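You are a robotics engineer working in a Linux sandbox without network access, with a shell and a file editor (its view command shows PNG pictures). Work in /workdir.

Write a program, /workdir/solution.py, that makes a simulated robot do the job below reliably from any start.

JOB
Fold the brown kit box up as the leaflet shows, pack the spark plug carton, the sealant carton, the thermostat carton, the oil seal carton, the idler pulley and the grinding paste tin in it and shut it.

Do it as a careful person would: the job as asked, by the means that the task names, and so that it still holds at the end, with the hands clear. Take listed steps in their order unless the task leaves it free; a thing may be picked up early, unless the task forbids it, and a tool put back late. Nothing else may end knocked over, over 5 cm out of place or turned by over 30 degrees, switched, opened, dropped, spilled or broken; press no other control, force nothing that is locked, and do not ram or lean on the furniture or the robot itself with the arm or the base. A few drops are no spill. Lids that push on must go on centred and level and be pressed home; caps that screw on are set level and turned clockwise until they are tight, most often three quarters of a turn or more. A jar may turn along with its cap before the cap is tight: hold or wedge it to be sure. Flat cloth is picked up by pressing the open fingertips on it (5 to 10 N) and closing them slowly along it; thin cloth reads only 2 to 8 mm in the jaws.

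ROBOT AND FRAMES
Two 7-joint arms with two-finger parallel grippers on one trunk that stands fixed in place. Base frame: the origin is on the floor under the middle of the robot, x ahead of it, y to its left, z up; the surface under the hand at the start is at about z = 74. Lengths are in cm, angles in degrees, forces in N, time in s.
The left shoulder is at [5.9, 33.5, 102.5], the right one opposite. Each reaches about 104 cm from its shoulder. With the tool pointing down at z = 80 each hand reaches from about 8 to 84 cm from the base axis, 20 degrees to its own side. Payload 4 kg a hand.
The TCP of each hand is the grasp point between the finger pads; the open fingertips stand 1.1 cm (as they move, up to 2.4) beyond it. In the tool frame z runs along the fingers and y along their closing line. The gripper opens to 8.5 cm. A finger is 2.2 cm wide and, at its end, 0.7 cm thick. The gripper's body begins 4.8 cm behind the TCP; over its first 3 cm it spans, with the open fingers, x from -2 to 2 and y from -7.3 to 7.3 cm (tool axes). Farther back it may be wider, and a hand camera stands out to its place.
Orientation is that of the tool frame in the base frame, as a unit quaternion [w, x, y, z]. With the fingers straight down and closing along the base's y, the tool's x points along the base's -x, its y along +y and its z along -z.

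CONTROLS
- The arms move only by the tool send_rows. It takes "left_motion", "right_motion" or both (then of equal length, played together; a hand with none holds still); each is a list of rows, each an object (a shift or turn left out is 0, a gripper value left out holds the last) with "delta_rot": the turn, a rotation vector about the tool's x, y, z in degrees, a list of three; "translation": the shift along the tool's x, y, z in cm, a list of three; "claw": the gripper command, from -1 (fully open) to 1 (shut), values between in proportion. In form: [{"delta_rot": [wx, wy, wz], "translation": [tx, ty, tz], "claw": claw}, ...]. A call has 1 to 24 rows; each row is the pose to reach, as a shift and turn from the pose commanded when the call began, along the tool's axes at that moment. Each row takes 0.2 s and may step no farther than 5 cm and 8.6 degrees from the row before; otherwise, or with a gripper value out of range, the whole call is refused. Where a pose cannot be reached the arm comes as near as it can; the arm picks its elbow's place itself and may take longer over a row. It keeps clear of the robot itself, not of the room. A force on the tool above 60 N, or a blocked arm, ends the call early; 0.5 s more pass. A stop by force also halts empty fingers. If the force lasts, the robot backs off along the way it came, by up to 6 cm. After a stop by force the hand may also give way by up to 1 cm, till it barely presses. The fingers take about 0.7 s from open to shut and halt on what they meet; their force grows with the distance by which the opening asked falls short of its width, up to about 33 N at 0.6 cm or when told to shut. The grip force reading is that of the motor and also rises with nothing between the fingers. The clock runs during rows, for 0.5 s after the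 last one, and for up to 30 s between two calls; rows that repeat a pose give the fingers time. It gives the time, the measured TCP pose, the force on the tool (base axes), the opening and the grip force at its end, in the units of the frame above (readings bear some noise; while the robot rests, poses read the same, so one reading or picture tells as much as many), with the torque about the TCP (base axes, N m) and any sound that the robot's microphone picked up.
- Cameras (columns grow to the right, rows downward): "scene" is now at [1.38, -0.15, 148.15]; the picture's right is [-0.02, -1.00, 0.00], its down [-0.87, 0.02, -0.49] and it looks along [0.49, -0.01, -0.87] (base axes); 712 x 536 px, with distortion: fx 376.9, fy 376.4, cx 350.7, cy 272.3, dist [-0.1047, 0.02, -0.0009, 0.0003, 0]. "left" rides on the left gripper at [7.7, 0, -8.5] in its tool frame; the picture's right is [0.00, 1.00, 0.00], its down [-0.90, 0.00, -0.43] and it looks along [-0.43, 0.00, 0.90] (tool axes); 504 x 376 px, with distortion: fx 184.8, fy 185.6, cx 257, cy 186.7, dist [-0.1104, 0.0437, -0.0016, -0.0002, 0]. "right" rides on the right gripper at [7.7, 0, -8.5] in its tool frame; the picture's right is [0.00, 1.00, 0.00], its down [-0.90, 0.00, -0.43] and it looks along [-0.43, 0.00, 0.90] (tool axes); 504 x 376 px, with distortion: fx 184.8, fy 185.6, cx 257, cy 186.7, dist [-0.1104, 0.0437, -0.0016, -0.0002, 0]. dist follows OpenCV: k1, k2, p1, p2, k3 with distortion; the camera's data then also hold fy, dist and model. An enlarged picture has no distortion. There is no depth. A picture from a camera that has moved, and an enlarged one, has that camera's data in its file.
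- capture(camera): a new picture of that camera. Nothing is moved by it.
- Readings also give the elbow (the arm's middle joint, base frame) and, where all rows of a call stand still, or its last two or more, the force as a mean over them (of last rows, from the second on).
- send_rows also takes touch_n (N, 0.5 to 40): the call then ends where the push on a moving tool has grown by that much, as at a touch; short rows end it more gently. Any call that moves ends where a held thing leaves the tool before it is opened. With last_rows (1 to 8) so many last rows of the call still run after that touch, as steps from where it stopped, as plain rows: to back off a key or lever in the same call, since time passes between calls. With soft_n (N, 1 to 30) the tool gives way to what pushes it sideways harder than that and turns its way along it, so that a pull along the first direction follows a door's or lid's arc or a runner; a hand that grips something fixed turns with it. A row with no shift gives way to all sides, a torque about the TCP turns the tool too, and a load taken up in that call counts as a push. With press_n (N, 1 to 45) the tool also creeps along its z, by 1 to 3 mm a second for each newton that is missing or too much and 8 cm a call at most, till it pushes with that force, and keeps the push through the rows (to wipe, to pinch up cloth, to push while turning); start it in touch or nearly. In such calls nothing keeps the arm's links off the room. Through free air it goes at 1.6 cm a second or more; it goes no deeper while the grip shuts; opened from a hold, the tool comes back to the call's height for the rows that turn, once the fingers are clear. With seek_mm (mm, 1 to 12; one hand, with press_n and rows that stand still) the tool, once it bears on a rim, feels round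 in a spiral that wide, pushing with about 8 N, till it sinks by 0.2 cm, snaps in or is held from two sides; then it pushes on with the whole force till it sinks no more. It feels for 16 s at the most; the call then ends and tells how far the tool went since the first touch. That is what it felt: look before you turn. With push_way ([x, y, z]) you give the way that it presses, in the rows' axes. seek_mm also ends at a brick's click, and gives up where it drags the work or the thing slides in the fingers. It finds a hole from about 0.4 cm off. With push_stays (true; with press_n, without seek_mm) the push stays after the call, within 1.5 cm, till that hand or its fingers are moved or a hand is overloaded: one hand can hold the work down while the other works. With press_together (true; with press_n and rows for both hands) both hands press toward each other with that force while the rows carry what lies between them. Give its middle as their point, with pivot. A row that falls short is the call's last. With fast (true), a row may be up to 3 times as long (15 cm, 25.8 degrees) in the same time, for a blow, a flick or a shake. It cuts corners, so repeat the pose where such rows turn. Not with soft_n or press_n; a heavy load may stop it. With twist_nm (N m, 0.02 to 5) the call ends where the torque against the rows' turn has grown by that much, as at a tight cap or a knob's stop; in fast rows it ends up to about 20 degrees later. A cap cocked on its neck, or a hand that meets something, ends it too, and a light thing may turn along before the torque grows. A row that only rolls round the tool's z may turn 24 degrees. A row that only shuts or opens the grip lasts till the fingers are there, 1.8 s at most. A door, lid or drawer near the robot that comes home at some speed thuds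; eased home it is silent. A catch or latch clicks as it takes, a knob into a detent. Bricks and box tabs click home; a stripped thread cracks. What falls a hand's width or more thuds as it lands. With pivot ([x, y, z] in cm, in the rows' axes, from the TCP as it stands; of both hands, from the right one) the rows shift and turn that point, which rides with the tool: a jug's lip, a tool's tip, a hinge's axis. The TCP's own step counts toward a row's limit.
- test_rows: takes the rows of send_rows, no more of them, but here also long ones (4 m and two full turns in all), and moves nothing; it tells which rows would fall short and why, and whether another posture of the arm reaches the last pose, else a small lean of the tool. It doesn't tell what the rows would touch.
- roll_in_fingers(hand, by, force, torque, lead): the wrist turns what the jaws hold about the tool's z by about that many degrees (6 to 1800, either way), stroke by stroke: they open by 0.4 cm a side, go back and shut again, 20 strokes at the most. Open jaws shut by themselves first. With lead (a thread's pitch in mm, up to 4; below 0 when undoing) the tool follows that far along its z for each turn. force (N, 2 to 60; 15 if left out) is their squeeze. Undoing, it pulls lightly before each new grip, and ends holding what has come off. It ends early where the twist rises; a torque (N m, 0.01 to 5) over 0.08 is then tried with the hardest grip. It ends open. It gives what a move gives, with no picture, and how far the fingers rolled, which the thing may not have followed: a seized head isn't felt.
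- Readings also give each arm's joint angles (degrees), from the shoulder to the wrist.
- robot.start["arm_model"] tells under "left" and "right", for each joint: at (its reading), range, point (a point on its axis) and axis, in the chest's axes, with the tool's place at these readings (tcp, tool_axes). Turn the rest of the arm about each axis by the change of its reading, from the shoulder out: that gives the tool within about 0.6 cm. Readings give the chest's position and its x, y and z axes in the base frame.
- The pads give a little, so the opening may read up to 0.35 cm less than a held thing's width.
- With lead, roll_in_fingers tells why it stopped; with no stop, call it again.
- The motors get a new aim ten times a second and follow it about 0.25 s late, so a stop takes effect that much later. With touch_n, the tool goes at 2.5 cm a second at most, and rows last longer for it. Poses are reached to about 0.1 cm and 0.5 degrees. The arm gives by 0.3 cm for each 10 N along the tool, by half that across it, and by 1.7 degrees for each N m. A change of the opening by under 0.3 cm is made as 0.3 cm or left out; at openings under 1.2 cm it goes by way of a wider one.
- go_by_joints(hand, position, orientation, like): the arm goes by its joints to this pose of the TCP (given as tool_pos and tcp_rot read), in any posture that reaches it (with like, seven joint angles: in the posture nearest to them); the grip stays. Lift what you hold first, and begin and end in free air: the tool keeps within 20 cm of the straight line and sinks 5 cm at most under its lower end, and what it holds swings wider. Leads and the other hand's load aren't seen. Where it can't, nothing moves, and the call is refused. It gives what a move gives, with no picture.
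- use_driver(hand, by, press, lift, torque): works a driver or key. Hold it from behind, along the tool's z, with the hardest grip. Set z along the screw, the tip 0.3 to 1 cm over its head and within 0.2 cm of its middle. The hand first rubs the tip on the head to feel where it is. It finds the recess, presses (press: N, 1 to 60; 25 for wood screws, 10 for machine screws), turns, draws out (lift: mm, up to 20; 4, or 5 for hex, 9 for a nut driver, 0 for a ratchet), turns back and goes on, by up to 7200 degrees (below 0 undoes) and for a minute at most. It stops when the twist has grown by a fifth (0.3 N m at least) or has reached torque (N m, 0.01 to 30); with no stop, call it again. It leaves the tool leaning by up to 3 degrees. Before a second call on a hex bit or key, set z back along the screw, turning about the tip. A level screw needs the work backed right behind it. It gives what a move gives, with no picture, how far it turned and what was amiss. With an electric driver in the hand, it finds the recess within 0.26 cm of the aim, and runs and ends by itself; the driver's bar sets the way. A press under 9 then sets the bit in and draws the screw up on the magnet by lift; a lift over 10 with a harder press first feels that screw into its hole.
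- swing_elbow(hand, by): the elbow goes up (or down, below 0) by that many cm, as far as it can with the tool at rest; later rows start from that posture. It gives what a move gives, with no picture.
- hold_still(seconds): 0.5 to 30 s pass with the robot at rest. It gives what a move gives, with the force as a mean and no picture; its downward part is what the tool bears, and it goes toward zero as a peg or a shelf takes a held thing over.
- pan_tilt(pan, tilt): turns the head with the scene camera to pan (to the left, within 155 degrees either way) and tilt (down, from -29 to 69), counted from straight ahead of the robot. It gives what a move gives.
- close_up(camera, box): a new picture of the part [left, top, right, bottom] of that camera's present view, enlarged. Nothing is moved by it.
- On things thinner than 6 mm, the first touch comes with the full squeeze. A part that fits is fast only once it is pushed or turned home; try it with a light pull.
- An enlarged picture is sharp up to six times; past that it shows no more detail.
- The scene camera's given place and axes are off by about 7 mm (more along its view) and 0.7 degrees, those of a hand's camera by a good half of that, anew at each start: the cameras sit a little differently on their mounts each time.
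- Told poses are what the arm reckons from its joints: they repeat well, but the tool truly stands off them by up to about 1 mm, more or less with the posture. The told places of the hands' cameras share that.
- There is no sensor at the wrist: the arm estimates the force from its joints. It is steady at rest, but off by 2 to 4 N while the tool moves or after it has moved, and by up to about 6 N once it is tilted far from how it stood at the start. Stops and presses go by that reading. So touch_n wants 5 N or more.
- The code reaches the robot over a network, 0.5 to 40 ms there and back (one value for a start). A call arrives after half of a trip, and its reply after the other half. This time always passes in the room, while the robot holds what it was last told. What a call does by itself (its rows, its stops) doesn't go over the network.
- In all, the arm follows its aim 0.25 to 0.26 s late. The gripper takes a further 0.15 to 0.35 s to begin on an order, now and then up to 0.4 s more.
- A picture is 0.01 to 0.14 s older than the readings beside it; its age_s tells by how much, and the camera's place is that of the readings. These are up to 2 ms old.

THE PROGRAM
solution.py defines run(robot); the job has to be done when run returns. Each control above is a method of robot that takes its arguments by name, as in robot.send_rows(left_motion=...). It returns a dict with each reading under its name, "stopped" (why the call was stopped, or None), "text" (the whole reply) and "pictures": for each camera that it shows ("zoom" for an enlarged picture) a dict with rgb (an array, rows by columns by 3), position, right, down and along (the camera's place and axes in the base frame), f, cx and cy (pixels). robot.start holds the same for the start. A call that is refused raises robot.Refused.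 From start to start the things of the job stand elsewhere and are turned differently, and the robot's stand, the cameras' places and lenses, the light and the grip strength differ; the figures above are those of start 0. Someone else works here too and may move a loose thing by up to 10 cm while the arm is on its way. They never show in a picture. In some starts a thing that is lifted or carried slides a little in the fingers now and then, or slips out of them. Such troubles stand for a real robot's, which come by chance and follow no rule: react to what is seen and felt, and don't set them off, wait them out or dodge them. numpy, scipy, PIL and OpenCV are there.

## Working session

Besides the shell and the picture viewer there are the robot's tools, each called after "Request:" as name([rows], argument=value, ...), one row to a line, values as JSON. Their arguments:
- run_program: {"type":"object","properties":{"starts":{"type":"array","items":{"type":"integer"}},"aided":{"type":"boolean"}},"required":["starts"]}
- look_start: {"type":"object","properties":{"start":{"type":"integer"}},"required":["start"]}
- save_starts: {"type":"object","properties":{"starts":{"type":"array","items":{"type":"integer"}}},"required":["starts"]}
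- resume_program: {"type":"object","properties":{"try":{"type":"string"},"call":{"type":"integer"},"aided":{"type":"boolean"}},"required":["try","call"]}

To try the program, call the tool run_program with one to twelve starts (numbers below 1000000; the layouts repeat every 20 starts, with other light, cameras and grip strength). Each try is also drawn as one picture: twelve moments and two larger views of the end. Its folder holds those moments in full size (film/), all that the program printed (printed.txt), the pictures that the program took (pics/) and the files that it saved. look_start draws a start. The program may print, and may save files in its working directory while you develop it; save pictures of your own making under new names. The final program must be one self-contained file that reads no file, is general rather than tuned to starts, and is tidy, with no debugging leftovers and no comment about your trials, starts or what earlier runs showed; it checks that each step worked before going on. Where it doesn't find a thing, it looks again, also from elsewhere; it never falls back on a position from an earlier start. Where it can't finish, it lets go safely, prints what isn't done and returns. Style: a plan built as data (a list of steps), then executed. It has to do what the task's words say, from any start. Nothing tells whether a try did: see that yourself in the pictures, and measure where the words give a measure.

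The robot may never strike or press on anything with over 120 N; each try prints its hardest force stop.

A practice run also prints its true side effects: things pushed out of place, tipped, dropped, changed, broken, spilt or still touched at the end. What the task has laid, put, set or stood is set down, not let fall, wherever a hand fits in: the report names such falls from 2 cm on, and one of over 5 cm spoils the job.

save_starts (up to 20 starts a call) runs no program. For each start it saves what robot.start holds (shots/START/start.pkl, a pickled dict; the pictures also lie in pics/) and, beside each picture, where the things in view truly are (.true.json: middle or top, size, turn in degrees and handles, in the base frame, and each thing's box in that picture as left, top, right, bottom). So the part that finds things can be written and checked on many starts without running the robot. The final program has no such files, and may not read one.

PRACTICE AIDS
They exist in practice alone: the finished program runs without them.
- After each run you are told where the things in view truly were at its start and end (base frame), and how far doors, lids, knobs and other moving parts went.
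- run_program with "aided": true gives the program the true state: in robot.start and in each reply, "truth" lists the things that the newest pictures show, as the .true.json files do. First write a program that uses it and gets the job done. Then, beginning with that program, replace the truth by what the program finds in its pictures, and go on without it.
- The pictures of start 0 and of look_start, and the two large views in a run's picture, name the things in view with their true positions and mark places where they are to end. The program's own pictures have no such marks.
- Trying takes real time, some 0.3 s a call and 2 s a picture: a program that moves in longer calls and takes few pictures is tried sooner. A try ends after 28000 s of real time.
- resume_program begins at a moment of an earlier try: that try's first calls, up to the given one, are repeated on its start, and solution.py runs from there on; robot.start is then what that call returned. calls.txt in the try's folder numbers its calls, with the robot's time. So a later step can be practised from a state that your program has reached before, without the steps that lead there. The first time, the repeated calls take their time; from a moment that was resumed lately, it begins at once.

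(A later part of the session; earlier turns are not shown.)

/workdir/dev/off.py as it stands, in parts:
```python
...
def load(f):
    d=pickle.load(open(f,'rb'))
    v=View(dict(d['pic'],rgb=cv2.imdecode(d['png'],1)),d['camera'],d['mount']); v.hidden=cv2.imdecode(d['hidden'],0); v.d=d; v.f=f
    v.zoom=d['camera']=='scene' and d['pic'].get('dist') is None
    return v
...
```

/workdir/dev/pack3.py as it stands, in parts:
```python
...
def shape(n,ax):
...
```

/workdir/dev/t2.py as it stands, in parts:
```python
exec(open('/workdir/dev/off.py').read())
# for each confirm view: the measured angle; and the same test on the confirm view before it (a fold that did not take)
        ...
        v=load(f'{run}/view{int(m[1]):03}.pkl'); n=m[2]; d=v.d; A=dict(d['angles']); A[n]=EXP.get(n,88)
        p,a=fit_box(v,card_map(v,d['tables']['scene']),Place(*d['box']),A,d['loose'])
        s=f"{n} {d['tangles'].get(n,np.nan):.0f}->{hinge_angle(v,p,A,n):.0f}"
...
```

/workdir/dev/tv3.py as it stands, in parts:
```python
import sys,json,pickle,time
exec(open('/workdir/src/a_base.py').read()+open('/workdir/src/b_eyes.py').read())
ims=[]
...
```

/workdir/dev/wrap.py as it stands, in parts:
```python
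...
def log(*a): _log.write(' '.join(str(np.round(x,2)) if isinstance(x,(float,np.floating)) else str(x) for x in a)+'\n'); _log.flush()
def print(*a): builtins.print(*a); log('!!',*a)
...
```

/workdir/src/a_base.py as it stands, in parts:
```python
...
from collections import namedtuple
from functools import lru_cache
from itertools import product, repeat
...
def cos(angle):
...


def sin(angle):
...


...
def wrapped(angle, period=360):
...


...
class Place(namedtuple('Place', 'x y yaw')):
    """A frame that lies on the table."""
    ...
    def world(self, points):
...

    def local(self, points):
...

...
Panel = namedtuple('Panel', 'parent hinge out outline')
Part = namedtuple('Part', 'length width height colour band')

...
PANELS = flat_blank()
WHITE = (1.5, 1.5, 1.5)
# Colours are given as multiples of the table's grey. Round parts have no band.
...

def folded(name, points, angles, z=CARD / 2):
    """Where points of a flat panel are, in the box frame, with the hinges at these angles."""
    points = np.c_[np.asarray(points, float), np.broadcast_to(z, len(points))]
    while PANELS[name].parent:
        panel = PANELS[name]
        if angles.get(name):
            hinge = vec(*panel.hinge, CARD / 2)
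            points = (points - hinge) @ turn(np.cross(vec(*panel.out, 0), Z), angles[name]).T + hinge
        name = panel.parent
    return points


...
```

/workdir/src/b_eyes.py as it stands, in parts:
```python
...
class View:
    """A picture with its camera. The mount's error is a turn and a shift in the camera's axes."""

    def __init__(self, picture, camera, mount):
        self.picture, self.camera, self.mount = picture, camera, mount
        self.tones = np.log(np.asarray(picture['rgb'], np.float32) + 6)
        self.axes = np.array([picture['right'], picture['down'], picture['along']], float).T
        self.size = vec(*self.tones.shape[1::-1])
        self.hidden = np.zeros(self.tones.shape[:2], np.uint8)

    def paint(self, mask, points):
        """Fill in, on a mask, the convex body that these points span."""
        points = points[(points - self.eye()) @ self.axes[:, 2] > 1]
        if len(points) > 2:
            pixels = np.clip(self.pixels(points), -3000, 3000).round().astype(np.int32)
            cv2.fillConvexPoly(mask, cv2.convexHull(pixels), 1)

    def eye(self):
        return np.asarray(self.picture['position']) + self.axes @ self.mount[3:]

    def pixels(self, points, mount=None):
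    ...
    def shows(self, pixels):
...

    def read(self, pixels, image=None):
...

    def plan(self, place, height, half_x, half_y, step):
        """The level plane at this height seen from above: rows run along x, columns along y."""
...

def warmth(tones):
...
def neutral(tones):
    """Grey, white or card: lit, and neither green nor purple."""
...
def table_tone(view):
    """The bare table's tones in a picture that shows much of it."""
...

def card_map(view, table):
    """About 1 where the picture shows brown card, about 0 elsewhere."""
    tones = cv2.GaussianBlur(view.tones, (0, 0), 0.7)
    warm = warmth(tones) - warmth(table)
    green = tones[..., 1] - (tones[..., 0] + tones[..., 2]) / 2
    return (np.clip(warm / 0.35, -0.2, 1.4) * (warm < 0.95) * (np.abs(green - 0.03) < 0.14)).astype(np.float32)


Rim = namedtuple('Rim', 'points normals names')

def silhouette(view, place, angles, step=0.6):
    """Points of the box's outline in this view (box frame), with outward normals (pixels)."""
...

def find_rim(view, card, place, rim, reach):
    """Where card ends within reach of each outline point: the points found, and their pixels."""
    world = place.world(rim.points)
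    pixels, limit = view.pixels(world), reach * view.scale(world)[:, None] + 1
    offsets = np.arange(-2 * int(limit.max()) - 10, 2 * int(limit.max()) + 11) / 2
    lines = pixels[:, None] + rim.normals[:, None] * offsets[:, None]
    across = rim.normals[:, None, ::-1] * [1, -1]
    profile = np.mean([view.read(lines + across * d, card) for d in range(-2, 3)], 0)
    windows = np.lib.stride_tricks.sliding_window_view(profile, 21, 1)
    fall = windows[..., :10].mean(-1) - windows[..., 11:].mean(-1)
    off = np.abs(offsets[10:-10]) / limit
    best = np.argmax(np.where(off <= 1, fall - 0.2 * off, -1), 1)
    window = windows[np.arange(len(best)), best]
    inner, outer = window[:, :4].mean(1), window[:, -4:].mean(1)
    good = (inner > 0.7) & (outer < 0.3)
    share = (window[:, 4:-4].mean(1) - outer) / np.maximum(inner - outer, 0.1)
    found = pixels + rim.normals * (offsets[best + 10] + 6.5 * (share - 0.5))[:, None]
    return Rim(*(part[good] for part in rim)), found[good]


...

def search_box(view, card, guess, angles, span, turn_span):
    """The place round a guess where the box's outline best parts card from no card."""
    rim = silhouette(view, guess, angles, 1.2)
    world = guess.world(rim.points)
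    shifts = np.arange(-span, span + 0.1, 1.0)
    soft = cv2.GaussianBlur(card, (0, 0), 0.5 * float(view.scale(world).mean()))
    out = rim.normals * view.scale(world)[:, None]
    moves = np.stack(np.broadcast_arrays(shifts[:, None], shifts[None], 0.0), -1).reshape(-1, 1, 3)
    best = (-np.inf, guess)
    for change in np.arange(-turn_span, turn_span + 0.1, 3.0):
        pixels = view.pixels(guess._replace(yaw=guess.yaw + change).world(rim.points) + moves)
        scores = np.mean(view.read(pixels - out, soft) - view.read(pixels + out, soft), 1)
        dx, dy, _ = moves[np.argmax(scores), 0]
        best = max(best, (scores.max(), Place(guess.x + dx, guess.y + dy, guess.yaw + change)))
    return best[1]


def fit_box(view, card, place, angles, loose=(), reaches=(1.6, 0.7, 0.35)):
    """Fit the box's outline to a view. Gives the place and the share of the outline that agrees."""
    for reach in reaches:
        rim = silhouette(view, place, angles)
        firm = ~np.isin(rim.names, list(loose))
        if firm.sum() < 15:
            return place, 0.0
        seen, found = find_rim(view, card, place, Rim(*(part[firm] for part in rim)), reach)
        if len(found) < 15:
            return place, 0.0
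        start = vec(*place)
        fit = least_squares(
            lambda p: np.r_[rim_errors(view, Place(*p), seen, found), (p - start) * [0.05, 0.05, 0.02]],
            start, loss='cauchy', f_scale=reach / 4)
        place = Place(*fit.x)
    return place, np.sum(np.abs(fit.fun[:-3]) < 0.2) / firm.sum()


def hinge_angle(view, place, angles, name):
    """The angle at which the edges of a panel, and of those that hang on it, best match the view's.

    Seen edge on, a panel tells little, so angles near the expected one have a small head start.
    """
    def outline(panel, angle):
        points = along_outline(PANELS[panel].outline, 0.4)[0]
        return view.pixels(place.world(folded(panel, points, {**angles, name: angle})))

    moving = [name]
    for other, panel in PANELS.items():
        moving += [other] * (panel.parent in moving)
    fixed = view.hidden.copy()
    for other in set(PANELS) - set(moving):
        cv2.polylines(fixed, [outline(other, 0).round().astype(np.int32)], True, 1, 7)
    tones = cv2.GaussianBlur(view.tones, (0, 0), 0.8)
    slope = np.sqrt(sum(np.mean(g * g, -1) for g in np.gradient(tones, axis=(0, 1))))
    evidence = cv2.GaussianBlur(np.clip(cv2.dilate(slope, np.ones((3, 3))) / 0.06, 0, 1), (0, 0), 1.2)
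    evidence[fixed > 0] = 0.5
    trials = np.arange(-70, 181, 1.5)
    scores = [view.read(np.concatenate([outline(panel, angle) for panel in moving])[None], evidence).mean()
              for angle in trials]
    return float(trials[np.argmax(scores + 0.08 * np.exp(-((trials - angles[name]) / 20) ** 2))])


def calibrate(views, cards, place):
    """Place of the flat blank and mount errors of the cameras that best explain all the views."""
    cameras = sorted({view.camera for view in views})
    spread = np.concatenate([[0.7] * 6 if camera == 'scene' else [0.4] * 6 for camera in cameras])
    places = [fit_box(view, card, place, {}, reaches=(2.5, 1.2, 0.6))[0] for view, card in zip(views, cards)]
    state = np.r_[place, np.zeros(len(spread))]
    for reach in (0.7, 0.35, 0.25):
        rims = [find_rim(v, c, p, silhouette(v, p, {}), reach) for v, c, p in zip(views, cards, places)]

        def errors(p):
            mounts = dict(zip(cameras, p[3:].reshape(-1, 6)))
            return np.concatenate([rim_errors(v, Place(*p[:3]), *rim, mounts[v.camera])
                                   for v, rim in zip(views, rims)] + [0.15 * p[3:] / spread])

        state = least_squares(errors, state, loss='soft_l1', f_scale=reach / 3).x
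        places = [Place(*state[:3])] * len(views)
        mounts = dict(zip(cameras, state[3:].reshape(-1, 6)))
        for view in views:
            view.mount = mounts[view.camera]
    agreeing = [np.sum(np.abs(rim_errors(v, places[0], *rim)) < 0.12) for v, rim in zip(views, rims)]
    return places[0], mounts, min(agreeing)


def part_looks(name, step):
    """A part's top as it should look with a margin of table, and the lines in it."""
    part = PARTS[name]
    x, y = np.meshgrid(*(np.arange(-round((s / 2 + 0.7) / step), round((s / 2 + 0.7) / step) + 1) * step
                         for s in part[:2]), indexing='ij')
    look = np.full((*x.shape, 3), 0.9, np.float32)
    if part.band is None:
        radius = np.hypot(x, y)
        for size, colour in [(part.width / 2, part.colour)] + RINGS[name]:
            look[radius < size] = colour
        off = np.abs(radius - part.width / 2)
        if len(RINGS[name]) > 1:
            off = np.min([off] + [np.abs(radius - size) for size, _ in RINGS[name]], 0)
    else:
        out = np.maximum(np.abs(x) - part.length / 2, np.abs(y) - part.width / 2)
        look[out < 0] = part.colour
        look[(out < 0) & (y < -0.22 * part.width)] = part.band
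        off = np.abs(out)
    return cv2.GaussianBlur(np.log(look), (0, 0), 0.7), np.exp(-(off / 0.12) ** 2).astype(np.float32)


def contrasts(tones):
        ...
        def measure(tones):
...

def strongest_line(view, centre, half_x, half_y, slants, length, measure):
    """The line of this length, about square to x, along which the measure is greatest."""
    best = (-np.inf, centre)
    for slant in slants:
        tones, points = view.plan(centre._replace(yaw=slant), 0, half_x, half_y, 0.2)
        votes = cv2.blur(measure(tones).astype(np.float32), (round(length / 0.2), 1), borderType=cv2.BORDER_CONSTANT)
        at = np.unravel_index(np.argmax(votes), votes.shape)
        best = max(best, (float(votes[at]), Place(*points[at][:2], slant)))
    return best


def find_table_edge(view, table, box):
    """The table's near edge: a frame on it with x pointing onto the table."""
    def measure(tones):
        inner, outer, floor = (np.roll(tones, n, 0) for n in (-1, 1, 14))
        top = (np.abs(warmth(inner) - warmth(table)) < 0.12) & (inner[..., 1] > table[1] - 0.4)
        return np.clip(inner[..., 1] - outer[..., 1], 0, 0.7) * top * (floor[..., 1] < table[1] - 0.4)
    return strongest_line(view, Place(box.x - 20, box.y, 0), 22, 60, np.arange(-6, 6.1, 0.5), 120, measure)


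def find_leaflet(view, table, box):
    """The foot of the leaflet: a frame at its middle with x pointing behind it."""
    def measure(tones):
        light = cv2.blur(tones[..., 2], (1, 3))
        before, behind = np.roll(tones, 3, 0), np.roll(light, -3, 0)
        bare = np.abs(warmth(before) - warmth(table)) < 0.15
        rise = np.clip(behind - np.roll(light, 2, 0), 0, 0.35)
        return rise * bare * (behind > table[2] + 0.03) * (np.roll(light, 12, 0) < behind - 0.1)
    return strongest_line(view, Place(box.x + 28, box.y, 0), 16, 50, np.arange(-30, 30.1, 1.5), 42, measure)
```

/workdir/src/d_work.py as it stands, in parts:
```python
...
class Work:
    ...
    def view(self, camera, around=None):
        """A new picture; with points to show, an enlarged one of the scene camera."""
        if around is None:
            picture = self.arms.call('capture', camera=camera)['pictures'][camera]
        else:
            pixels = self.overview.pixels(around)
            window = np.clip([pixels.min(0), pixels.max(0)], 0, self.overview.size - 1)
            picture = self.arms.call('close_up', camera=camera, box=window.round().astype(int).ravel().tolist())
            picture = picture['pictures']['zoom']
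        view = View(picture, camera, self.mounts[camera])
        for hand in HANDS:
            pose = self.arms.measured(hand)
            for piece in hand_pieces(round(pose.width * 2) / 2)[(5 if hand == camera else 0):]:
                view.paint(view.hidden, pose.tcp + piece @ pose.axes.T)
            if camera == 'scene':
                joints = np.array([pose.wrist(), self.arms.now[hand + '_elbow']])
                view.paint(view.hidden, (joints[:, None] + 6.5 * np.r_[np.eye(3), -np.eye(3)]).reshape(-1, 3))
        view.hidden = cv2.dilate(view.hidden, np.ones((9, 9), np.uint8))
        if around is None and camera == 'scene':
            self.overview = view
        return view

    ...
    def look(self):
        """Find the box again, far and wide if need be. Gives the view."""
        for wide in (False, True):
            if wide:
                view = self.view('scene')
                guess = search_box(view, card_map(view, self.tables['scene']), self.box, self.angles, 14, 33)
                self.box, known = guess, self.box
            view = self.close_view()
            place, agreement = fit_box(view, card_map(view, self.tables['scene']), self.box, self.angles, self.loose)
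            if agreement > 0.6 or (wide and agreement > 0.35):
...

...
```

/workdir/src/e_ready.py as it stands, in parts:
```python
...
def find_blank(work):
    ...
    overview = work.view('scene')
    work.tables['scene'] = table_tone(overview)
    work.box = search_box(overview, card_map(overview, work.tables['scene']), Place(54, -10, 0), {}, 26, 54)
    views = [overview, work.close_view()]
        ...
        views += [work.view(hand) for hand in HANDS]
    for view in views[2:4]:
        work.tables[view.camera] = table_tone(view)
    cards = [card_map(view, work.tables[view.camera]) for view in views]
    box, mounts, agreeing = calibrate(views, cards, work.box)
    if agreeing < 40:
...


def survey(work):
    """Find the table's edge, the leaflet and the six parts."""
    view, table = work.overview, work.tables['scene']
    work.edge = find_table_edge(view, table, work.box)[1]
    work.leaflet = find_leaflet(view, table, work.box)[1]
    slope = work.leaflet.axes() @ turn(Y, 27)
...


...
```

View /tmp/a.png

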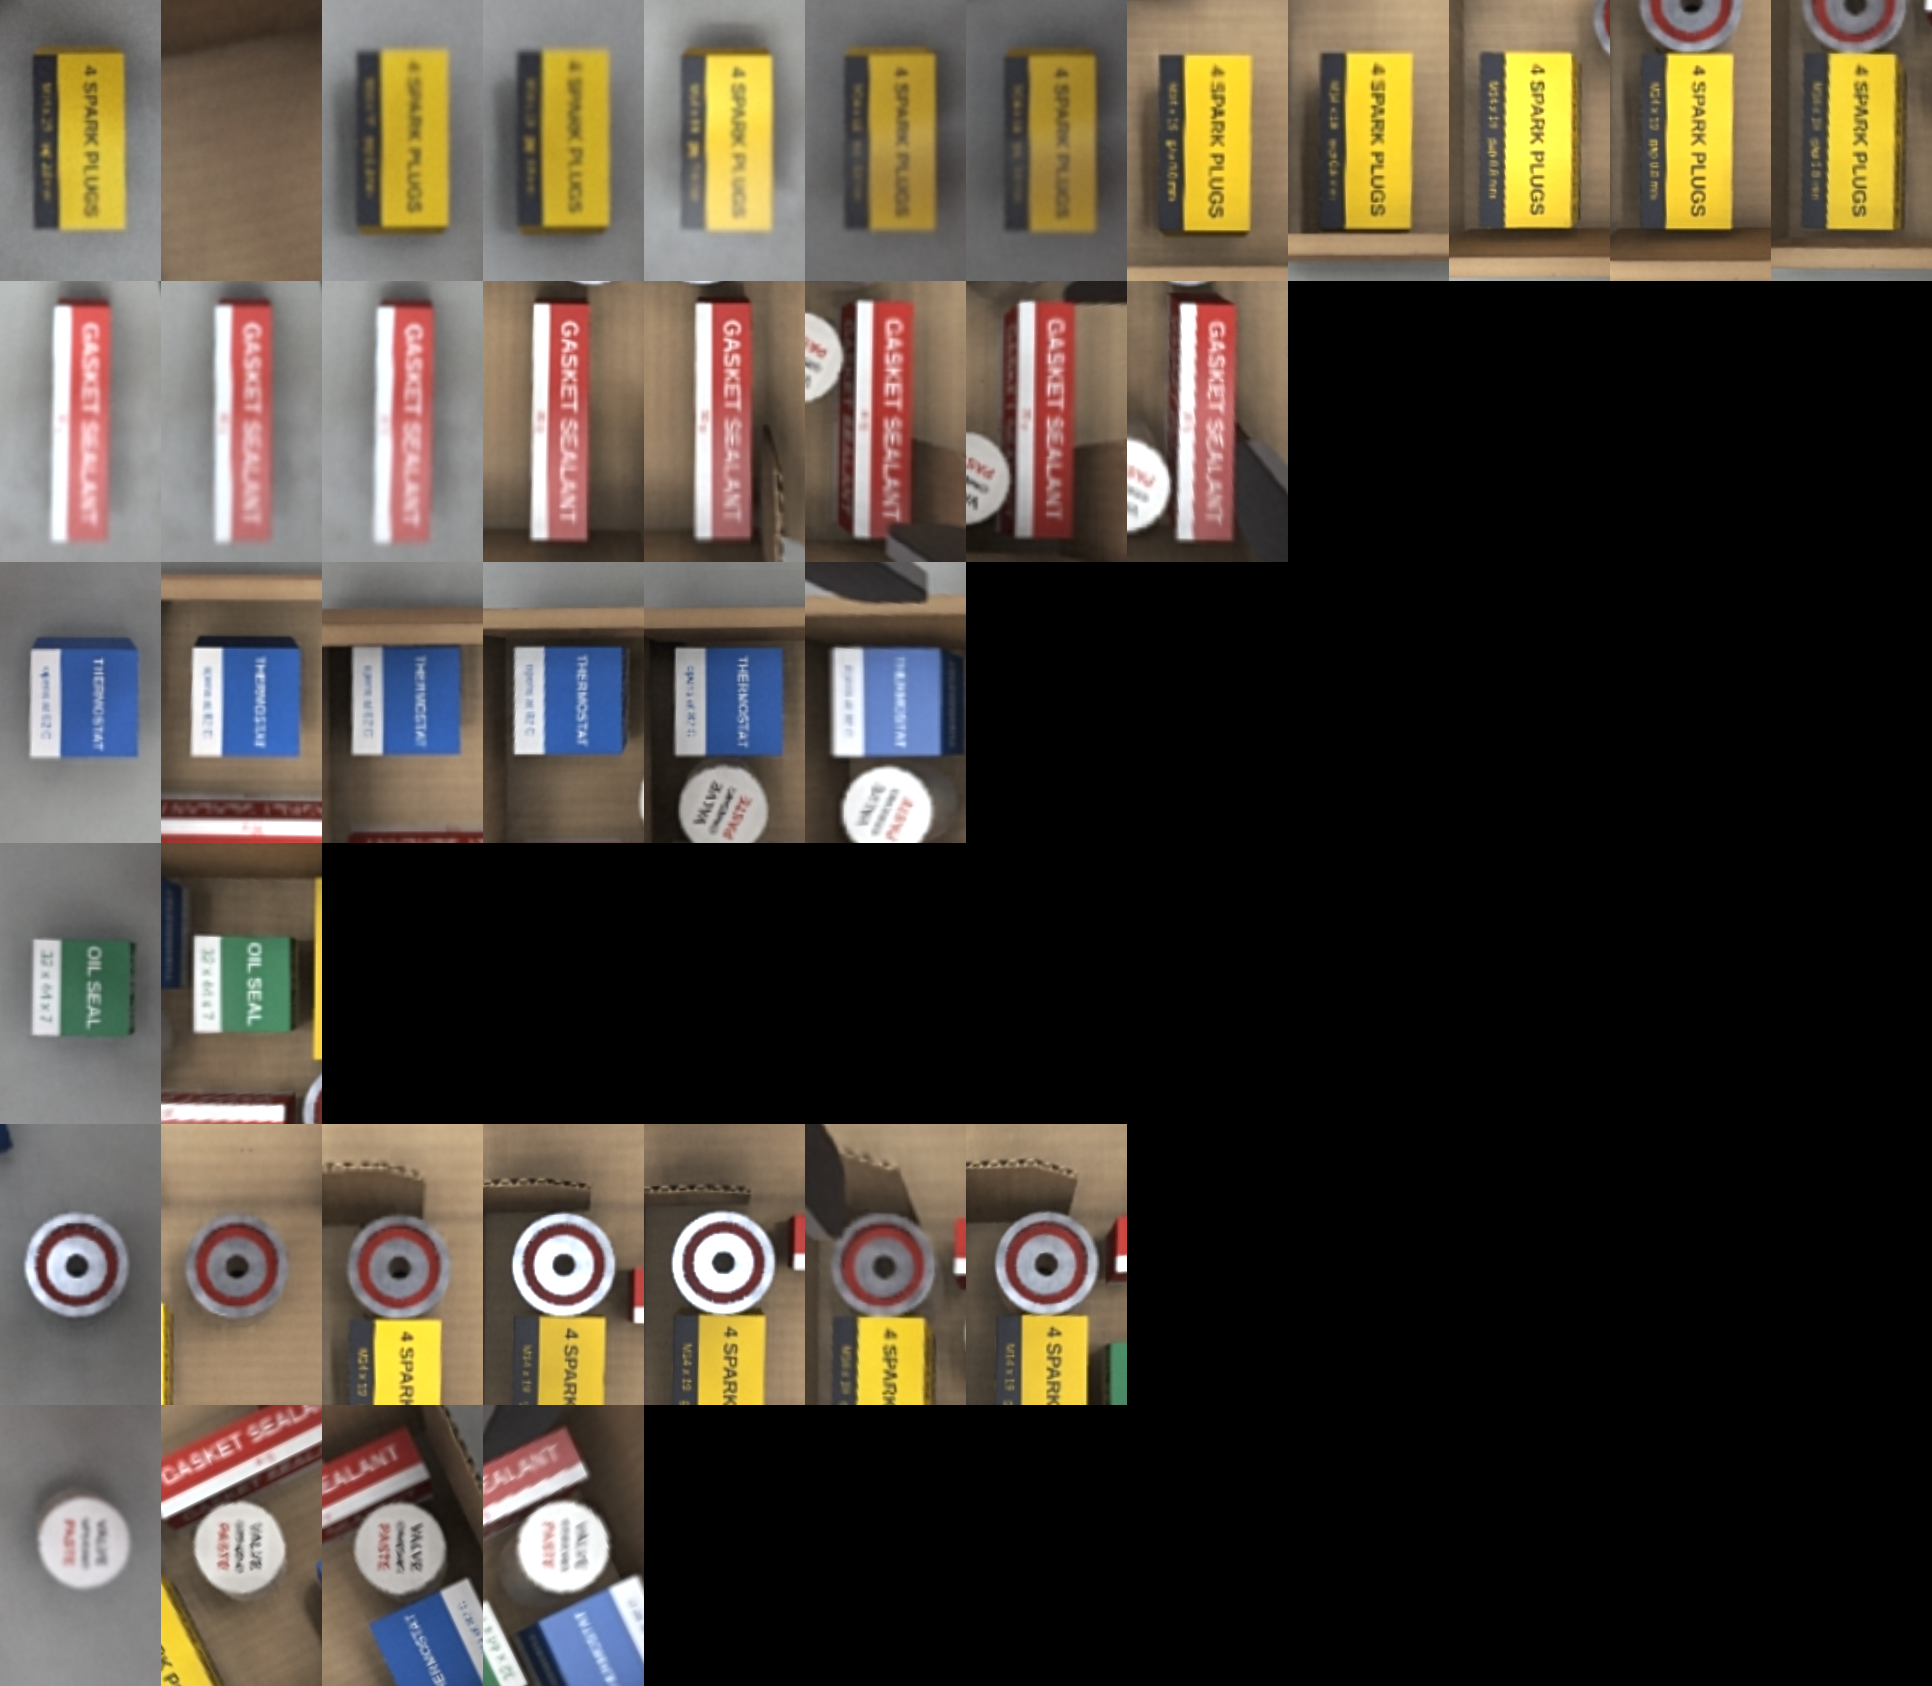

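```bash
cd /workdir; python3 - <<'EOF'
s=open('src/a_base.py').read()
a=s.index("WHITE = (1.5"); b=s.index("def folded(")
s=s[:a]+'''WHITE, DARK, STEEL = (1.65, 1.65, 1.65), (0.48, 0.48, 0.48), (1.25, 1.25, 1.32)
# Colours are multiples of the table's grey. A carton has a band along one side and a line of
# print; a round part has rings, each given by its radius.
PARTS = {
    'spark plug carton': Part(8.8, 4.6, 2.4, (1.65, 1.4, 0.42), DARK, {0.5: (1.25, 1.08, 0.42)}),
    'sealant carton': Part(11.8, 2.8, 2.2, (1.35, 0.5, 0.48), WHITE, {0.5: (1.55, 0.95, 0.95)}),
    'thermostat carton': Part(5.4, 5.4, 2.8, (0.42, 0.72, 1.3), WHITE, {0.3: (0.8, 1.0, 1.45)}),
    'oil seal carton': Part(4.8, 4.8, 1.8, (0.48, 0.88, 0.65), WHITE, {0.35: (0.95, 1.2, 1.08)}),
    'idler pulley': Part(5.2, 5.2, 2.4, STEEL, None, {2.05: (0.85, 0.36, 0.36), 1.45: STEEL, 0.55: DARK}),
    'grinding paste tin': Part(4.6, 4.6, 2.5, WHITE, None, {1.6: (1.35, 1.22, 1.22)})}


'''+s[b:]
s=s.replace("'length width height colour band')","'length width height colour band marks')")
s=s.replace("from functools import lru_cache","from functools import cached_property, lru_cache")
open('src/a_base.py','w').write(s)

s=open('src/b_eyes.py').read()
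a=s.index("def part_looks("); b=s.index("def strongest_line(")
s=s[:a]+'''def contrasts(tones, step):
    """Hue as it is, and brightness as it differs from that round about."""
    light = tones.mean(-1)
    return (tones - (0.4 * light + 0.6 * cv2.GaussianBlur(light, (0, 0), 1.5 / step))[..., None]).astype(np.float32)


def part_looks(name, yaw, step):
    """How a part's top should look at this turn: its contrasts, the zone they count in, its lines."""
    part = PARTS[name]
    count = round((np.hypot(part.length, part.width) / 2 + 0.8) / step)
    u, v = np.mgrid[-count:count + 1, -count:count + 1] * step
    x, y = u * cos(yaw) + v * sin(yaw), v * cos(yaw) - u * sin(yaw)
    if part.band is None:
        outside = np.hypot(x, y) - part.width / 2
        zones = [(np.hypot(x, y) - radius, colour) for radius, colour in part.marks.items()]
        lines = [outside] + [zone for zone, _ in zones] * (len(zones) > 1)
    else:
        outside = np.maximum(np.abs(x) - part.length / 2, np.abs(y) - part.width / 2)
        zones = [(np.maximum(np.abs(x) - 0.43 * part.length, np.abs(y - 0.13 * part.width) - half), colour)
                 for half, colour in part.marks.items()]
        zones.append((np.maximum(outside, y + 0.22 * part.width), part.band))
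        lines = [outside, zones[-1][0]]
    look = np.full((*x.shape, 3), -0.15)
    for distance, colour in [(outside, part.colour)] + zones:
        look += np.clip(0.5 - distance / max(step, 0.2), 0, 1)[..., None] * (np.log(colour) - look)
    zone = (outside < 0.6).astype(np.float32)
    return (contrasts(look, step) * zone[..., None], zone,
            np.exp(-(np.min(np.abs(lines), 0) / 0.1) ** 2).astype(np.float32))


def find_part(view, name, near, span, floor, allowed):
    """The best match for a part's top within span of a place: how alike it is, and its place."""
    part = PARTS[name]

    def best_match(centre, yaws, half, step, measure):
        size = half + np.hypot(part.length, part.width) / 2 + 1.5
        tones, points = view.plan(centre._replace(yaw=0), floor + part.height, size, size, step)
        inside = (np.hypot(points[..., 0] - centre.x, points[..., 1] - centre.y) <= half) & allowed(points)
        inside &= view.shows(view.pixels(points))
        score = measure(tones - view.table, step)
        best = (-1.0, centre)
        for yaw in yaws if part.band else [0]:
            scores = score(*part_looks(name, yaw, step))
            scores = np.where(inside, np.pad(scores, (len(inside) - len(scores)) // 2), -1)
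            spot = np.unravel_index(np.argmax(scores), scores.shape)
            best = max(best, (float(scores[spot]), Place(*points[spot][:2], yaw)))
        return best

    def likeness(tones, step):
        seen = contrasts(tones, step)
        energy = np.sum(seen * seen, -1)

        def score(look, zone, _):
            due = np.sum(look * look)
            found = np.maximum(cv2.matchTemplate(energy, zone, cv2.TM_CCORR), 0.2 * due)
            return cv2.matchTemplate(seen, look, cv2.TM_CCORR) / np.sqrt(found * due)
        return score

    def edges(tones, _):
        tones = cv2.GaussianBlur(tones, (0, 0), 1.2)
        slope = np.sqrt(sum(np.sum(g * g, -1) for g in np.gradient(tones, axis=(0, 1))))
        return lambda _, __, lines: cv2.matchTemplate(np.minimum(slope, 0.15) ** 0.7, lines, cv2.TM_CCORR)

    place = best_match(near, np.arange(0, 360, 12), span, 0.35 if span > 20 else 0.25, likeness)[1]
    score, place = best_match(place, place.yaw + np.arange(-8, 9, 2), 1.0, 0.12, likeness)
    return score, best_match(place, place.yaw + np.arange(-4, 4.1, 1), 0.5, 0.06, edges)[1]


'''+s[b:]
# the view knows the table's tone and its own card map
s=s.replace('''    def __init__(self, picture, camera, mount):
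        self.picture, self.camera, self.mount = picture, camera, mount
''','''    def __init__(self, picture, camera, mount, table=None):
        self.picture, self.camera, self.mount = picture, camera, mount
''')
s=s.replace('''        self.hidden = np.zeros(self.tones.shape[:2], np.uint8)
''','''        self.hidden = np.zeros(self.tones.shape[:2], np.uint8)
        self.table = table_tone(self) if table is None else table

    @cached_property
    def card(self):
        """About 1 where the picture shows brown card, about 0 elsewhere."""
        tones = cv2.GaussianBlur(self.tones, (0, 0), 0.7)
        warm = warmth(tones) - warmth(self.table)
        green = tones[..., 1] - (tones[..., 0] + tones[..., 2]) / 2
        return (np.clip(warm / 0.35, -0.2, 1.4) * (warm < 0.95) * (np.abs(green - 0.03) < 0.14)).astype(np.float32)
''')
a=s.index("def card_map("); b=s.index("Rim = namedtuple")
s=s[:a]+s[b:]
for x,y in [("def find_rim(view, card, place","def find_rim(view, place"),("view.read(lines + across * d, card)","view.read(lines + across * d, view.card)"),
 ("def search_box(view, card, guess","def search_box(view, guess"),("cv2.GaussianBlur(card, (0, 0), 0.5","cv2.GaussianBlur(view.card, (0, 0), 0.5"),
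 ("def fit_box(view, card, place","def fit_box(view, place"),("find_rim(view, card, place,","find_rim(view, place,"),
 ("def calibrate(views, cards, place)","def calibrate(views, place)"),
 ("[fit_box(view, card, place, {}, reaches=(2.5, 1.2, 0.6))[0] for view, card in zip(views, cards)]","[fit_box(view, place, {}, reaches=(2.5, 1.2, 0.6))[0] for view in views]"),
 ("[find_rim(v, c, p, silhouette(v, p, {}), reach) for v, c, p in zip(views, cards, places)]","[find_rim(v, p, silhouette(v, p, {}), reach) for v, p in zip(views, places)]"),
 ("def find_table_edge(view, table, box)","def find_table_edge(view, box)"),("def find_leaflet(view, table, box)","def find_leaflet(view, box)"),
 ("warmth(inner) - warmth(table)) < 0.12) & (inner[..., 1] > table[1] - 0.4)","warmth(inner) - warmth(view.table)) < 0.12) & (inner[..., 1] > view.table[1] - 0.4)"),
 ("(floor[..., 1] < table[1] - 0.4)","(floor[..., 1] < view.table[1] - 0.4)"),
 ("warmth(before) - warmth(table))","warmth(before) - warmth(view.table))"),("(behind > table[2] + 0.03)","(behind > view.table[2] + 0.03)"),
 ('''    tones = cv2.GaussianBlur(view.tones, (0, 0), 0.8)
    slope = np.sqrt(sum(np.mean(g * g, -1) for g in np.gradient(tones, axis=(0, 1))))
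''','''    layers = cv2.GaussianBlur(np.dstack([view.tones.mean(-1), 0.4 * view.card]), (0, 0), 0.8)
    slope = np.sqrt(sum(np.sum(g * g, -1) for g in np.gradient(layers, axis=(0, 1))))
''')]:
    assert x in s,x
    s=s.replace(x,y)
open('src/b_eyes.py','w').write(s)

s=open('src/d_work.py').read()
for x,y in [("view = View(picture, camera, self.mounts[camera])\n","view = View(picture, camera, self.mounts[camera], self.tables.get(camera))\n        self.tables[camera] = view.table\n"),
 ('''                view = self.view('scene')
                guess = search_box(view, card_map(view, self.tables['scene']), self.box, self.angles, 14, 33)
''','''                guess = search_box(self.view('scene'), self.box, self.angles, 14, 33)
'''),("fit_box(view, card_map(view, self.tables['scene']), self.box","fit_box(view, self.box")]:
    assert x in s,x
    s=s.replace(x,y)
open('src/d_work.py','w').write(s)
s=open('src/e_ready.py').read()
for x,y in [('''    work.tables['scene'] = table_tone(overview)
    work.box = search_box(overview, card_map(overview, work.tables['scene']), Place''','''    work.box = search_box(overview, Place'''),
('''    for view in views[2:4]:
        work.tables[view.camera] = table_tone(view)
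    cards = [card_map(view, work.tables[view.camera]) for view in views]
    box, mounts, agreeing = calibrate(views, cards, work.box)''','''    box, mounts, agreeing = calibrate(views, work.box)'''),
("    view, table = work.overview, work.tables['scene']\n","    view = work.overview\n"),("find_table_edge(view, table, work.box)","find_table_edge(view, work.box)"),("find_leaflet(view, table, work.box)","find_leaflet(view, work.box)")]:
    assert x in s,x
    s=s.replace(x,y)
open('src/e_ready.py','w').write(s)
s=open('dev/off.py').read()
s=s.replace("d['camera'],d['mount'])","d['camera'],d['mount'],d['tables'].get(d['camera']))")
open('dev/off.py','w').write(s)
s=open('dev/t2.py').read()
s=s.replace("card_map(v,d['tables']['scene']),","")
open('dev/t2.py','w').write(s)
EOF
python3 dev/t2.py '058*'
cat > dev/t4.py <<'EOF'
exec(open('/workdir/dev/off.py').read())
import json
R={n:[] for n in PARTS}; ok=lambda p: True
t0=time.time()
for n in range(20):
    s=pickle.load(open(f'/workdir/shots/{n}/start.pkl','rb')); T={t['name']:t for t in json.load(open(f'/workdir/shots/{n}/pics/000_scene.true.json'))['things']}
    v=View(s['pictures']['scene'],'scene',np.zeros(6)); out=[]
    for name in PARTS:
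        sc,p=find_part(v,name,Place(58,-8,0),66,0,ok); t=T.get(name)
        e=t and np.hypot(p.x-t['centre'][0],p.y-t['centre'][1])
        sc2=t and find_part(v,name,Place(58,-8,0),66,0,lambda q: np.hypot(q[...,0]-t['centre'][0],q[...,1]-t['centre'][1])>9)
        out.append(f"{name[:5]} {sc:.2f} "+(f"{e:4.1f} {wrapped(p.yaw-t['yaw']) if PARTS[name].band else 0:4.0f} [{sc2[0]:.2f}]" if t else ' not seen       '))
    print(n,' | '.join(out))
print(time.time()-t0)
EOF
python3 dev/t4.py
```

```text
s/058_start0 near wall 90->86 | far wall 89->88 (0->76) | far front ear 89->98 (-40->-38) | near front ear 88->95 (-41->-44) | far back ear 87->82 (-40->-38) | near back ear 88->83 (-41->-43) | front wall 90->90 (0->101) | near wing 91->90 (0->0) | far wing 91->92 (0->2) | flap 66->66 (0->0) | back wall 33->32 (-0->-1)
s/058_start3 near wall 90->86 | far wall 88->86 (0->5) | far front ear 89->84 (-39->-36) | near front ear 89->86 (-40->-38) | far back ear 88->92 (-39->-40) | near back ear 88->94 (-40->-46) | front wall 90->86 (0->101) | near wing 92->92 (0->-2) | far wing 91->89 (0->78) | flap 67->64 (0->10) | back wall 34->34 (-0->0) | lid 93->90
0 spark 0.88  1.4    1 [0.67] | seala 0.81  1.2    0 [0.59] | therm 0.90  0.9    0 [0.76] | oil s 0.85  0.8    0 [0.72] | idler 0.67  0.9    0 [0.36] | grind 0.87  1.5    0 [0.58]
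1 spark 0.86  1.9 -180 [0.68] | seala 0.87  0.5    0 [0.52] | therm 0.85  0.6    0 [0.75] | oil s 0.77  0.6    0 [0.72] | idler 0.33 64.3    0 [0.33] | grind 0.90  0.6    0 [0.55]
2 spark 0.85  1.8   -1 [0.69] | seala 0.79  1.4    0 [0.52] | therm 0.86  1.6   -1 [0.78] | oil s 0.83  1.6   -2 [0.70] | idler 0.69  1.7    0 [0.32] | grind 0.84  1.2    0 [0.54]
3 spark 0.85  2.0 -179 [0.70] | seala 0.77  0.8    0 [0.52] | therm 0.83  0.8    1 [0.72] | oil s 0.81  0.8    0 [0.72] | idler 0.65  0.8    0 [0.40] | grind 0.89  0.9    0 [0.57]
4 spark 0.75  0.6 -180 [0.67] | seala 0.83  1.2    0 [0.55] | therm 0.80  0.4    1 [0.72] | oil s 0.74 92.6   -1 [0.74] | idler 0.56  0.3    0 [0.35] | grind 0.72  0.4    0 [0.56]
5 spark 0.89  3.9 -180 [0.70] | seala 0.78  2.7    0 [0.58] | therm 0.88  3.6    0 [0.72] | oil s 0.76  3.3    0 [0.72] | idler 0.65  3.8    0 [0.40] | grind 0.89  2.5    0 [0.54]
6 spark 0.80  1.0  179 [0.72] | seala 0.76  1.9    0 [0.51] | therm 0.91  1.8    0 [0.73] | oil s 0.81  1.8    0 [0.72] | idler 0.56  1.9    0 [0.38] | grind 0.83  1.5    0 [0.55]
7 spark 0.86  1.7  178 [0.70] | seala 0.77  0.8   -2 [0.54] | therm 0.79  2.7   -1 [0.71] | oil s 0.76  3.0    0 [0.70] | idler 0.65  3.1    0 [0.31] | grind 0.87  1.4    0 [0.60]
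8 spark 0.85  2.4 -180 [0.67] | seala 0.56 19.7   53 [0.56] | therm 0.84  1.8    0 [0.71] | oil s 0.78  1.9    1 [0.73] | idler 0.43 67.3    0 [0.43] | grind 0.88  1.0    0 [0.58]
9 spark 0.86  1.3 -180 [0.72] | seala 0.64  1.3  176 [0.60] | therm 0.84  1.8    0 [0.72] | oil s 0.82  2.1   -1 [0.72] | idler 0.65  2.1    0 [0.41] | grind 0.88  0.4    0 [0.55]
10 spark 0.82  0.8 -180 [0.67] | seala 0.86  1.1    0 [0.56] | therm 0.82  0.3    1 [0.74] | oil s 0.71 86.8   -8 [0.71] | idler 0.68  0.2    0 [0.36] | grind 0.88  1.1    0 [0.57]
11 spark 0.86  0.8  179 [0.71] | seala 0.71  1.6   -1 [0.54] | therm 0.86  1.0   -1 [0.72] | oil s 0.81  1.1   -1 [0.70] | idler 0.73  0.8    0 [0.34] | grind 0.75  1.5    0 [0.54]
12 spark 0.81  1.5 -176 [0.69] | seala 0.86  0.9   -1 [0.54] | therm 0.86  1.3    0 [0.71] | oil s 0.80  1.3    1 [0.72] | idler 0.71  1.0    0 [0.35] | grind 0.87  0.8    0 [0.56]
13 spark 0.71 84.1  -17 [0.71] | seala 0.88  0.5    0 [0.59] | therm 0.87  0.6    0 [0.73] | oil s 0.75  0.5   -1 [0.72] | idler 0.69  0.8    0 [0.33] | grind 0.89  0.3    0 [0.56]
14 spark 0.80  2.0 -180 [0.71] | seala 0.80  3.2    0 [0.56] | therm 0.76  2.3    1 [0.73] | oil s 0.73 84.8  109 [0.73] | idler 0.58  2.8    0 [0.38] | grind 0.86  3.0    0 [0.55]
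15 spark 0.71 55.0   60 [0.71] | seala 0.79  1.3   -1 [0.54] | therm 0.83  1.0   -1 [0.73] | oil s 0.71 102.0  -90 [0.71] | idler 0.59  1.2    0 [0.32] | grind 0.87  1.4    0 [0.57]
16 spark 0.79  0.1 -179 [0.71] | seala 0.84  2.2    0 [0.58] | therm 0.85  1.8    1 [0.72] | oil s 0.78  1.7    0 [0.71] | idler 0.67  2.0    0 [0.38] | grind 0.88  1.9    0 [0.53]
17 spark 0.71 71.7  -30 [0.71] | seala 0.78  1.9    0 [0.61] | therm 0.80  0.5    0 [0.72] | oil s 0.78  0.8    0 [0.72] | idler 0.31 76.2    0 [0.31] | grind 0.88  2.0    0 [0.59]
18 spark 0.74  3.2    0 [0.71] | seala 0.53 22.3  -24 [0.53] | therm 0.86  2.3    1 [0.73] | oil s 0.87  2.3    0 [0.72] | idler 0.27 38.4    0 [0.27] | grind 0.84  3.0    0 [0.55]
19 spark 0.84  0.8    0 [0.74] | seala 0.76  0.7    0 [0.53] | therm 0.89  0.5    0 [0.73] | oil s 0.78  0.6    0 [0.72] | idler 0.63  0.5    0 [0.33] | grind 0.78  0.7    0 [0.54]
105.05770063400269
```

```bash
cd /workdir; python3 - <<'EOF'
s=open('src/b_eyes.py').read()
for x,y in [('''    """Hue as it is, and brightness as it differs from that round about."""
    light = tones.mean(-1)
    return (tones - (0.4 * light + 0.6 * cv2.GaussianBlur(light, (0, 0), 1.5 / step))[..., None]).astype(np.float32)
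''','''    """How hue and brightness differ from those round about."""
    tones = (tones - 0.4 * tones.mean(-1, keepdims=True)).astype(np.float32)
    return tones - cv2.GaussianBlur(tones, (0, 0), 1.8 / step)
'''),
('''        inside &= view.shows(view.pixels(points))
''','''        inside &= view.shows(view.pixels(points))
        if half > 5:
            inside &= cv2.blur(neutral(tones).astype(np.float32), (round(13 / step),) * 2) > 0.45
'''),
("score = measure(tones - view.table, step)","score = measure(tones, step)"),
("count = round((np.hypot(part.length, part.width) / 2 + 0.8) / step)","count = round((np.hypot(part.length, part.width) / 2 + 1.3) / step)"),
]:
    assert x in s,x
    s=s.replace(x,y)
open('src/b_eyes.py','w').write(s)
EOF
python3 dev/t4.py
cat > dev/t5.py <<'EOF'
exec(open('/workdir/dev/off.py').read())
rng=np.random.default_rng(0); ok=lambda p: True
for run in sorted(r for p in sys.argv[1:] for r in glob.glob('/workdir/runs/'+p)):
    for l in open(run+'/log.txt'):
        m=re.match(r'\s+part (\d+) (.{7})',l)
        if not m: continue
        v=load(f'{run}/view{int(m[1]):03}.pkl'); name=[n for n in PARTS if n.startswith(m[2])][0]; t=v.d['truth'].get(name)
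        if not t: continue
        fl=t['centre'][2]-74-PARTS[name].height/2; c=t['centre']
        near,span=(Place(58,-8,0),66) if v.camera=='scene' else (Place(*(c[:2]+rng.uniform(-1.5,1.5,2)),0),3)
        t0=time.time(); sc,p=find_part(v,name,near,span,fl,ok); t0=time.time()-t0
        sc2=find_part(v,name,near,max(span,14),fl,lambda q: np.hypot(q[...,0]-c[0],q[...,1]-c[1])>PARTS[name].length/2+3)[0]
        e=Place(*c[:2],t['yaw']).local(p.world(0*Z))[:2]
        print(run[-10:],m[1],v.camera,m[2],f'{sc:.2f} [{sc2:.2f}]',e,round(wrapped(p.yaw-t['yaw'])) if PARTS[name].band else '',f'floor {fl:.1f} {t0:.1f}s')
EOF
python3 dev/t5.py '058*'
```

```text
0 spark 0.70  1.3    1 [0.46] | seala 0.71  1.2    0 [0.43] | therm 0.80  0.9    0 [0.53] | oil s 0.81  0.8    0 [0.63] | idler 0.67  0.9    0 [0.23] | grind 0.89  1.4    0 [0.63]
1 spark 0.64  1.9 -180 [0.50] | seala 0.80  0.5    0 [0.42] | therm 0.71  0.6    0 [0.61] | oil s 0.70  0.6    0 [0.62] | idler 0.23 64.3    0 [0.23] | grind 0.91  0.6    0 [0.62]
2 spark 0.67  1.1   -1 [0.46] | seala 0.66  1.4    0 [0.43] | therm 0.76  1.6   -1 [0.58] | oil s 0.79  1.6   -2 [0.63] | idler 0.64  1.7    0 [0.21] | grind 0.89  1.2    0 [0.60]
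3 spark 0.61  2.0 -179 [0.43] | seala 0.67  0.8    0 [0.43] | therm 0.68  0.8    1 [0.54] | oil s 0.77  0.8    0 [0.66] | idler 0.62  0.8    0 [0.30] | grind 0.90  0.9    0 [0.62]
4 spark 0.45 63.1    2 [0.45] | seala 0.76  1.2    0 [0.45] | therm 0.58  0.4    1 [0.50] | oil s 0.64 15.9  -39 [0.64] | idler 0.57  0.3    0 [0.25] | grind 0.79  0.4    0 [0.62]
5 spark 0.77  2.8    0 [0.47] | seala 0.69  2.7    0 [0.41] | therm 0.78  3.6    0 [0.52] | oil s 0.68  3.3    0 [0.65] | idler 0.59  3.8    0 [0.30] | grind 0.91  2.5    0 [0.62]
6 spark 0.49  1.0  179 [0.44] | seala 0.62  1.9    0 [0.45] | therm 0.84  1.8    0 [0.48] | oil s 0.77  1.8    0 [0.65] | idler 0.45  1.9    0 [0.24] | grind 0.89  1.5    0 [0.62]
7 spark 0.59  1.7  178 [0.47] | seala 0.65  1.5   -2 [0.41] | therm 0.60  2.7   -1 [0.49] | oil s 0.70  3.0    0 [0.62] | idler 0.61  3.1    0 [0.22] | grind 0.87  1.4    0 [0.64]
8 spark 0.59  2.4 -180 [0.47] | seala 0.41 76.7  -24 [0.41] | therm 0.72  1.8    0 [0.49] | oil s 0.74  1.9    1 [0.63] | idler 0.33 67.3    0 [0.33] | grind 0.89  1.0    0 [0.65]
9 spark 0.63  1.3 -180 [0.47] | seala 0.47  3.6    1 [0.39] | therm 0.68  1.8    0 [0.53] | oil s 0.79  2.1   -1 [0.67] | idler 0.63  2.1    0 [0.31] | grind 0.90  0.4    0 [0.61]
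10 spark 0.54  0.8 -180 [0.45] | seala 0.79  1.1    0 [0.42] | therm 0.63  0.3    1 [0.52] | oil s 0.64 32.5  -75 [0.64] | idler 0.63  0.2    0 [0.24] | grind 0.90  1.1    0 [0.62]
11 spark 0.61  0.8  179 [0.44] | seala 0.60  1.6   -1 [0.42] | therm 0.75  1.0   -1 [0.52] | oil s 0.77  1.1   -1 [0.63] | idler 0.74  0.8    0 [0.23] | grind 0.78  1.5    0 [0.64]
12 spark 0.50  1.4    0 [0.43] | seala 0.66  3.7    0 [0.41] | therm 0.77  1.3    0 [0.52] | oil s 0.77  1.3    1 [0.65] | idler 0.70  1.0    0 [0.25] | grind 0.89  0.8    0 [0.61]
13 spark 0.46 66.1  119 [0.46] | seala 0.81  0.5    0 [0.40] | therm 0.76  0.6    0 [0.50] | oil s 0.69  0.5   -1 [0.65] | idler 0.64  0.8    0 [0.24] | grind 0.91  0.3    0 [0.61]
14 spark 0.53  2.0 -180 [0.44] | seala 0.71  3.2    0 [0.40] | therm 0.56  2.3    1 [0.52] | oil s 0.68  2.3    0 [0.64] | idler 0.52  2.8    0 [0.29] | grind 0.88  3.0    0 [0.61]
15 spark 0.47 100.1   16 [0.47] | seala 0.68  1.3   -1 [0.45] | therm 0.66  1.0   -1 [0.51] | oil s 0.62 63.2  143 [0.62] | idler 0.62  1.2    0 [0.22] | grind 0.89  1.4    0 [0.63]
16 spark 0.53  0.2 -179 [0.44] | seala 0.76  2.2    0 [0.45] | therm 0.75  1.8    1 [0.54] | oil s 0.75  1.7    0 [0.60] | idler 0.65  2.0    0 [0.27] | grind 0.89  1.9    0 [0.61]
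17 spark 0.49 101.2  -81 [0.49] | seala 0.69  1.9    0 [0.46] | therm 0.65  0.5    0 [0.53] | oil s 0.72  0.8    0 [0.64] | idler 0.22 12.0    0 [0.22] | grind 0.90  2.0    0 [0.60]
18 spark 0.46  3.2    0 [0.44] | seala 0.44 77.0 -116 [0.44] | therm 0.75  2.3    1 [0.50] | oil s 0.84  2.3    0 [0.66] | idler 0.19 54.7    0 [0.19] | grind 0.87  3.0    0 [0.61]
19 spark 0.59  0.8    0 [0.51] | seala 0.67  0.8    0 [0.43] | therm 0.80  0.5    0 [0.52] | oil s 0.73  0.6    0 [0.66] | idler 0.65  0.5    0 [0.22] | grind 0.87  0.7    0 [0.59]
108.85687351226807
058_start0 1 scene spark p 0.66 [0.46] [0.86 1.22] 1 floor 0.0 0.6s
058_start0 1 scene sealant 0.73 [0.36] [-0.53  1.23] 1 floor -0.0 0.7s
058_start0 1 scene thermos 0.80 [0.54] [-0.87 -0.33] -1 floor 0.0 0.6s
058_start0 1 scene oil sea 0.81 [0.65] [0.72 0.39] 0 floor 0.0 0.6s
058_start0 1 scene idler p 0.67 [0.24] [-0.03  0.9 ]  floor 0.0 0.1s
058_start0 1 scene grindin 0.89 [0.61] [-1.18 -0.94]  floor -0.0 0.1s
058_start0 33 left spark p 0.90 [0.41] [ 0.06 -0.09] 0 floor 0.0 0.2s
058_start0 35 right spark p 0.26 [0.39] [ 1.66 -4.91] 22 floor 0.0 0.2s
058_start0 36 right spark p 0.70 [0.33] [-0.03 -0.  ] 0 floor 0.0 0.2s
058_start0 37 right spark p 0.90 [0.41] [-0.06 -0.  ] 0 floor 0.0 0.2s
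058_start0 38 right spark p 0.89 [0.41] [-0.05 -0.06] 0 floor 0.0 0.2s
058_start3 1 scene spark p 0.60 [0.44] [-0.23  1.97] -179 floor 0.0 0.7s
058_start3 1 scene sealant 0.68 [0.43] [-0.57  0.6 ] 0 floor -0.0 0.7s
058_start3 1 scene thermos 0.68 [0.54] [ 0.11 -0.77] 1 floor 0.0 0.6s
058_start3 1 scene oil sea 0.76 [0.65] [-0.77 -0.2 ] 0 floor 0.0 0.6s
058_start3 1 scene idler p 0.64 [0.30] [-0.39  0.72]  floor 0.0 0.1s
058_start3 1 scene grindin 0.90 [0.59] [-0.55 -0.68]  floor -0.0 0.1s
058_start3 7 left spark p 0.83 [0.32] [0.11 0.1 ] 0 floor 0.0 0.2s
058_start3 8 left spark p 0.88 [0.35] [0.08 0.24] 0 floor 0.0 0.2s
058_start3 35 left spark p 0.87 [0.35] [0.15 0.19] 0 floor 0.0 0.2s
058_start3 37 right spark p 0.81 [0.41] [ 0.2  -0.16] 0 floor 0.3 0.2s
058_start3 38 right spark p 0.78 [0.42] [ 0.05 -0.16] 0 floor 0.3 0.2s
058_start3 39 right idler p 0.86 [0.18] [ 0.01 -0.16]  floor 0.0 0.0s
058_start3 41 right idler p 0.82 [0.15] [ 0.06 -0.24]  floor 0.3 0.0s
058_start3 42 right idler p 0.69 [0.14] [ 0.16 -0.15]  floor 0.3 0.0s
058_start3 43 left sealant 0.84 [0.35] [0.1  0.04] -1 floor -0.0 0.3s
058_start3 45 left sealant 0.83 [0.34] [0.09 0.11] 0 floor -0.0 0.2s
058_start3 49 left sealant 0.83 [0.33] [0.11 0.08] -1 floor -0.0 0.2s
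058_start3 53 right sealant 0.63 [0.45] [-0.02 -0.15] -1 floor 0.3 0.2s
058_start3 54 right sealant 0.59 [0.44] [-0.08 -0.02] 0 floor 0.3 0.2s
058_start3 55 right thermos 0.88 [0.44] [-0.01  0.19] 0 floor 0.0 0.1s
058_start3 59 right thermos 0.80 [0.47] [-0.03  0.26] -1 floor 0.3 0.1s
058_start3 60 right thermos 0.85 [0.31] [-0.12  0.21] 1 floor 0.3 0.1s
058_start3 61 left grindin 0.87 [0.48] [-0.13  0.18]  floor -0.0 0.0s
058_start3 65 right grindin 0.79 [0.52] [ 0.09 -0.1 ]  floor 0.2 0.0s
058_start3 66 right grindin 0.75 [0.50] [ 0.13 -0.08]  floor 0.2 0.0s
058_start3 67 right oil sea 0.89 [0.55] [0.23 0.03] -1 floor 0.0 0.1s
058_start3 69 right oil sea 0.66 [0.56] [0.03 0.02] 0 floor 0.3 0.1s
```

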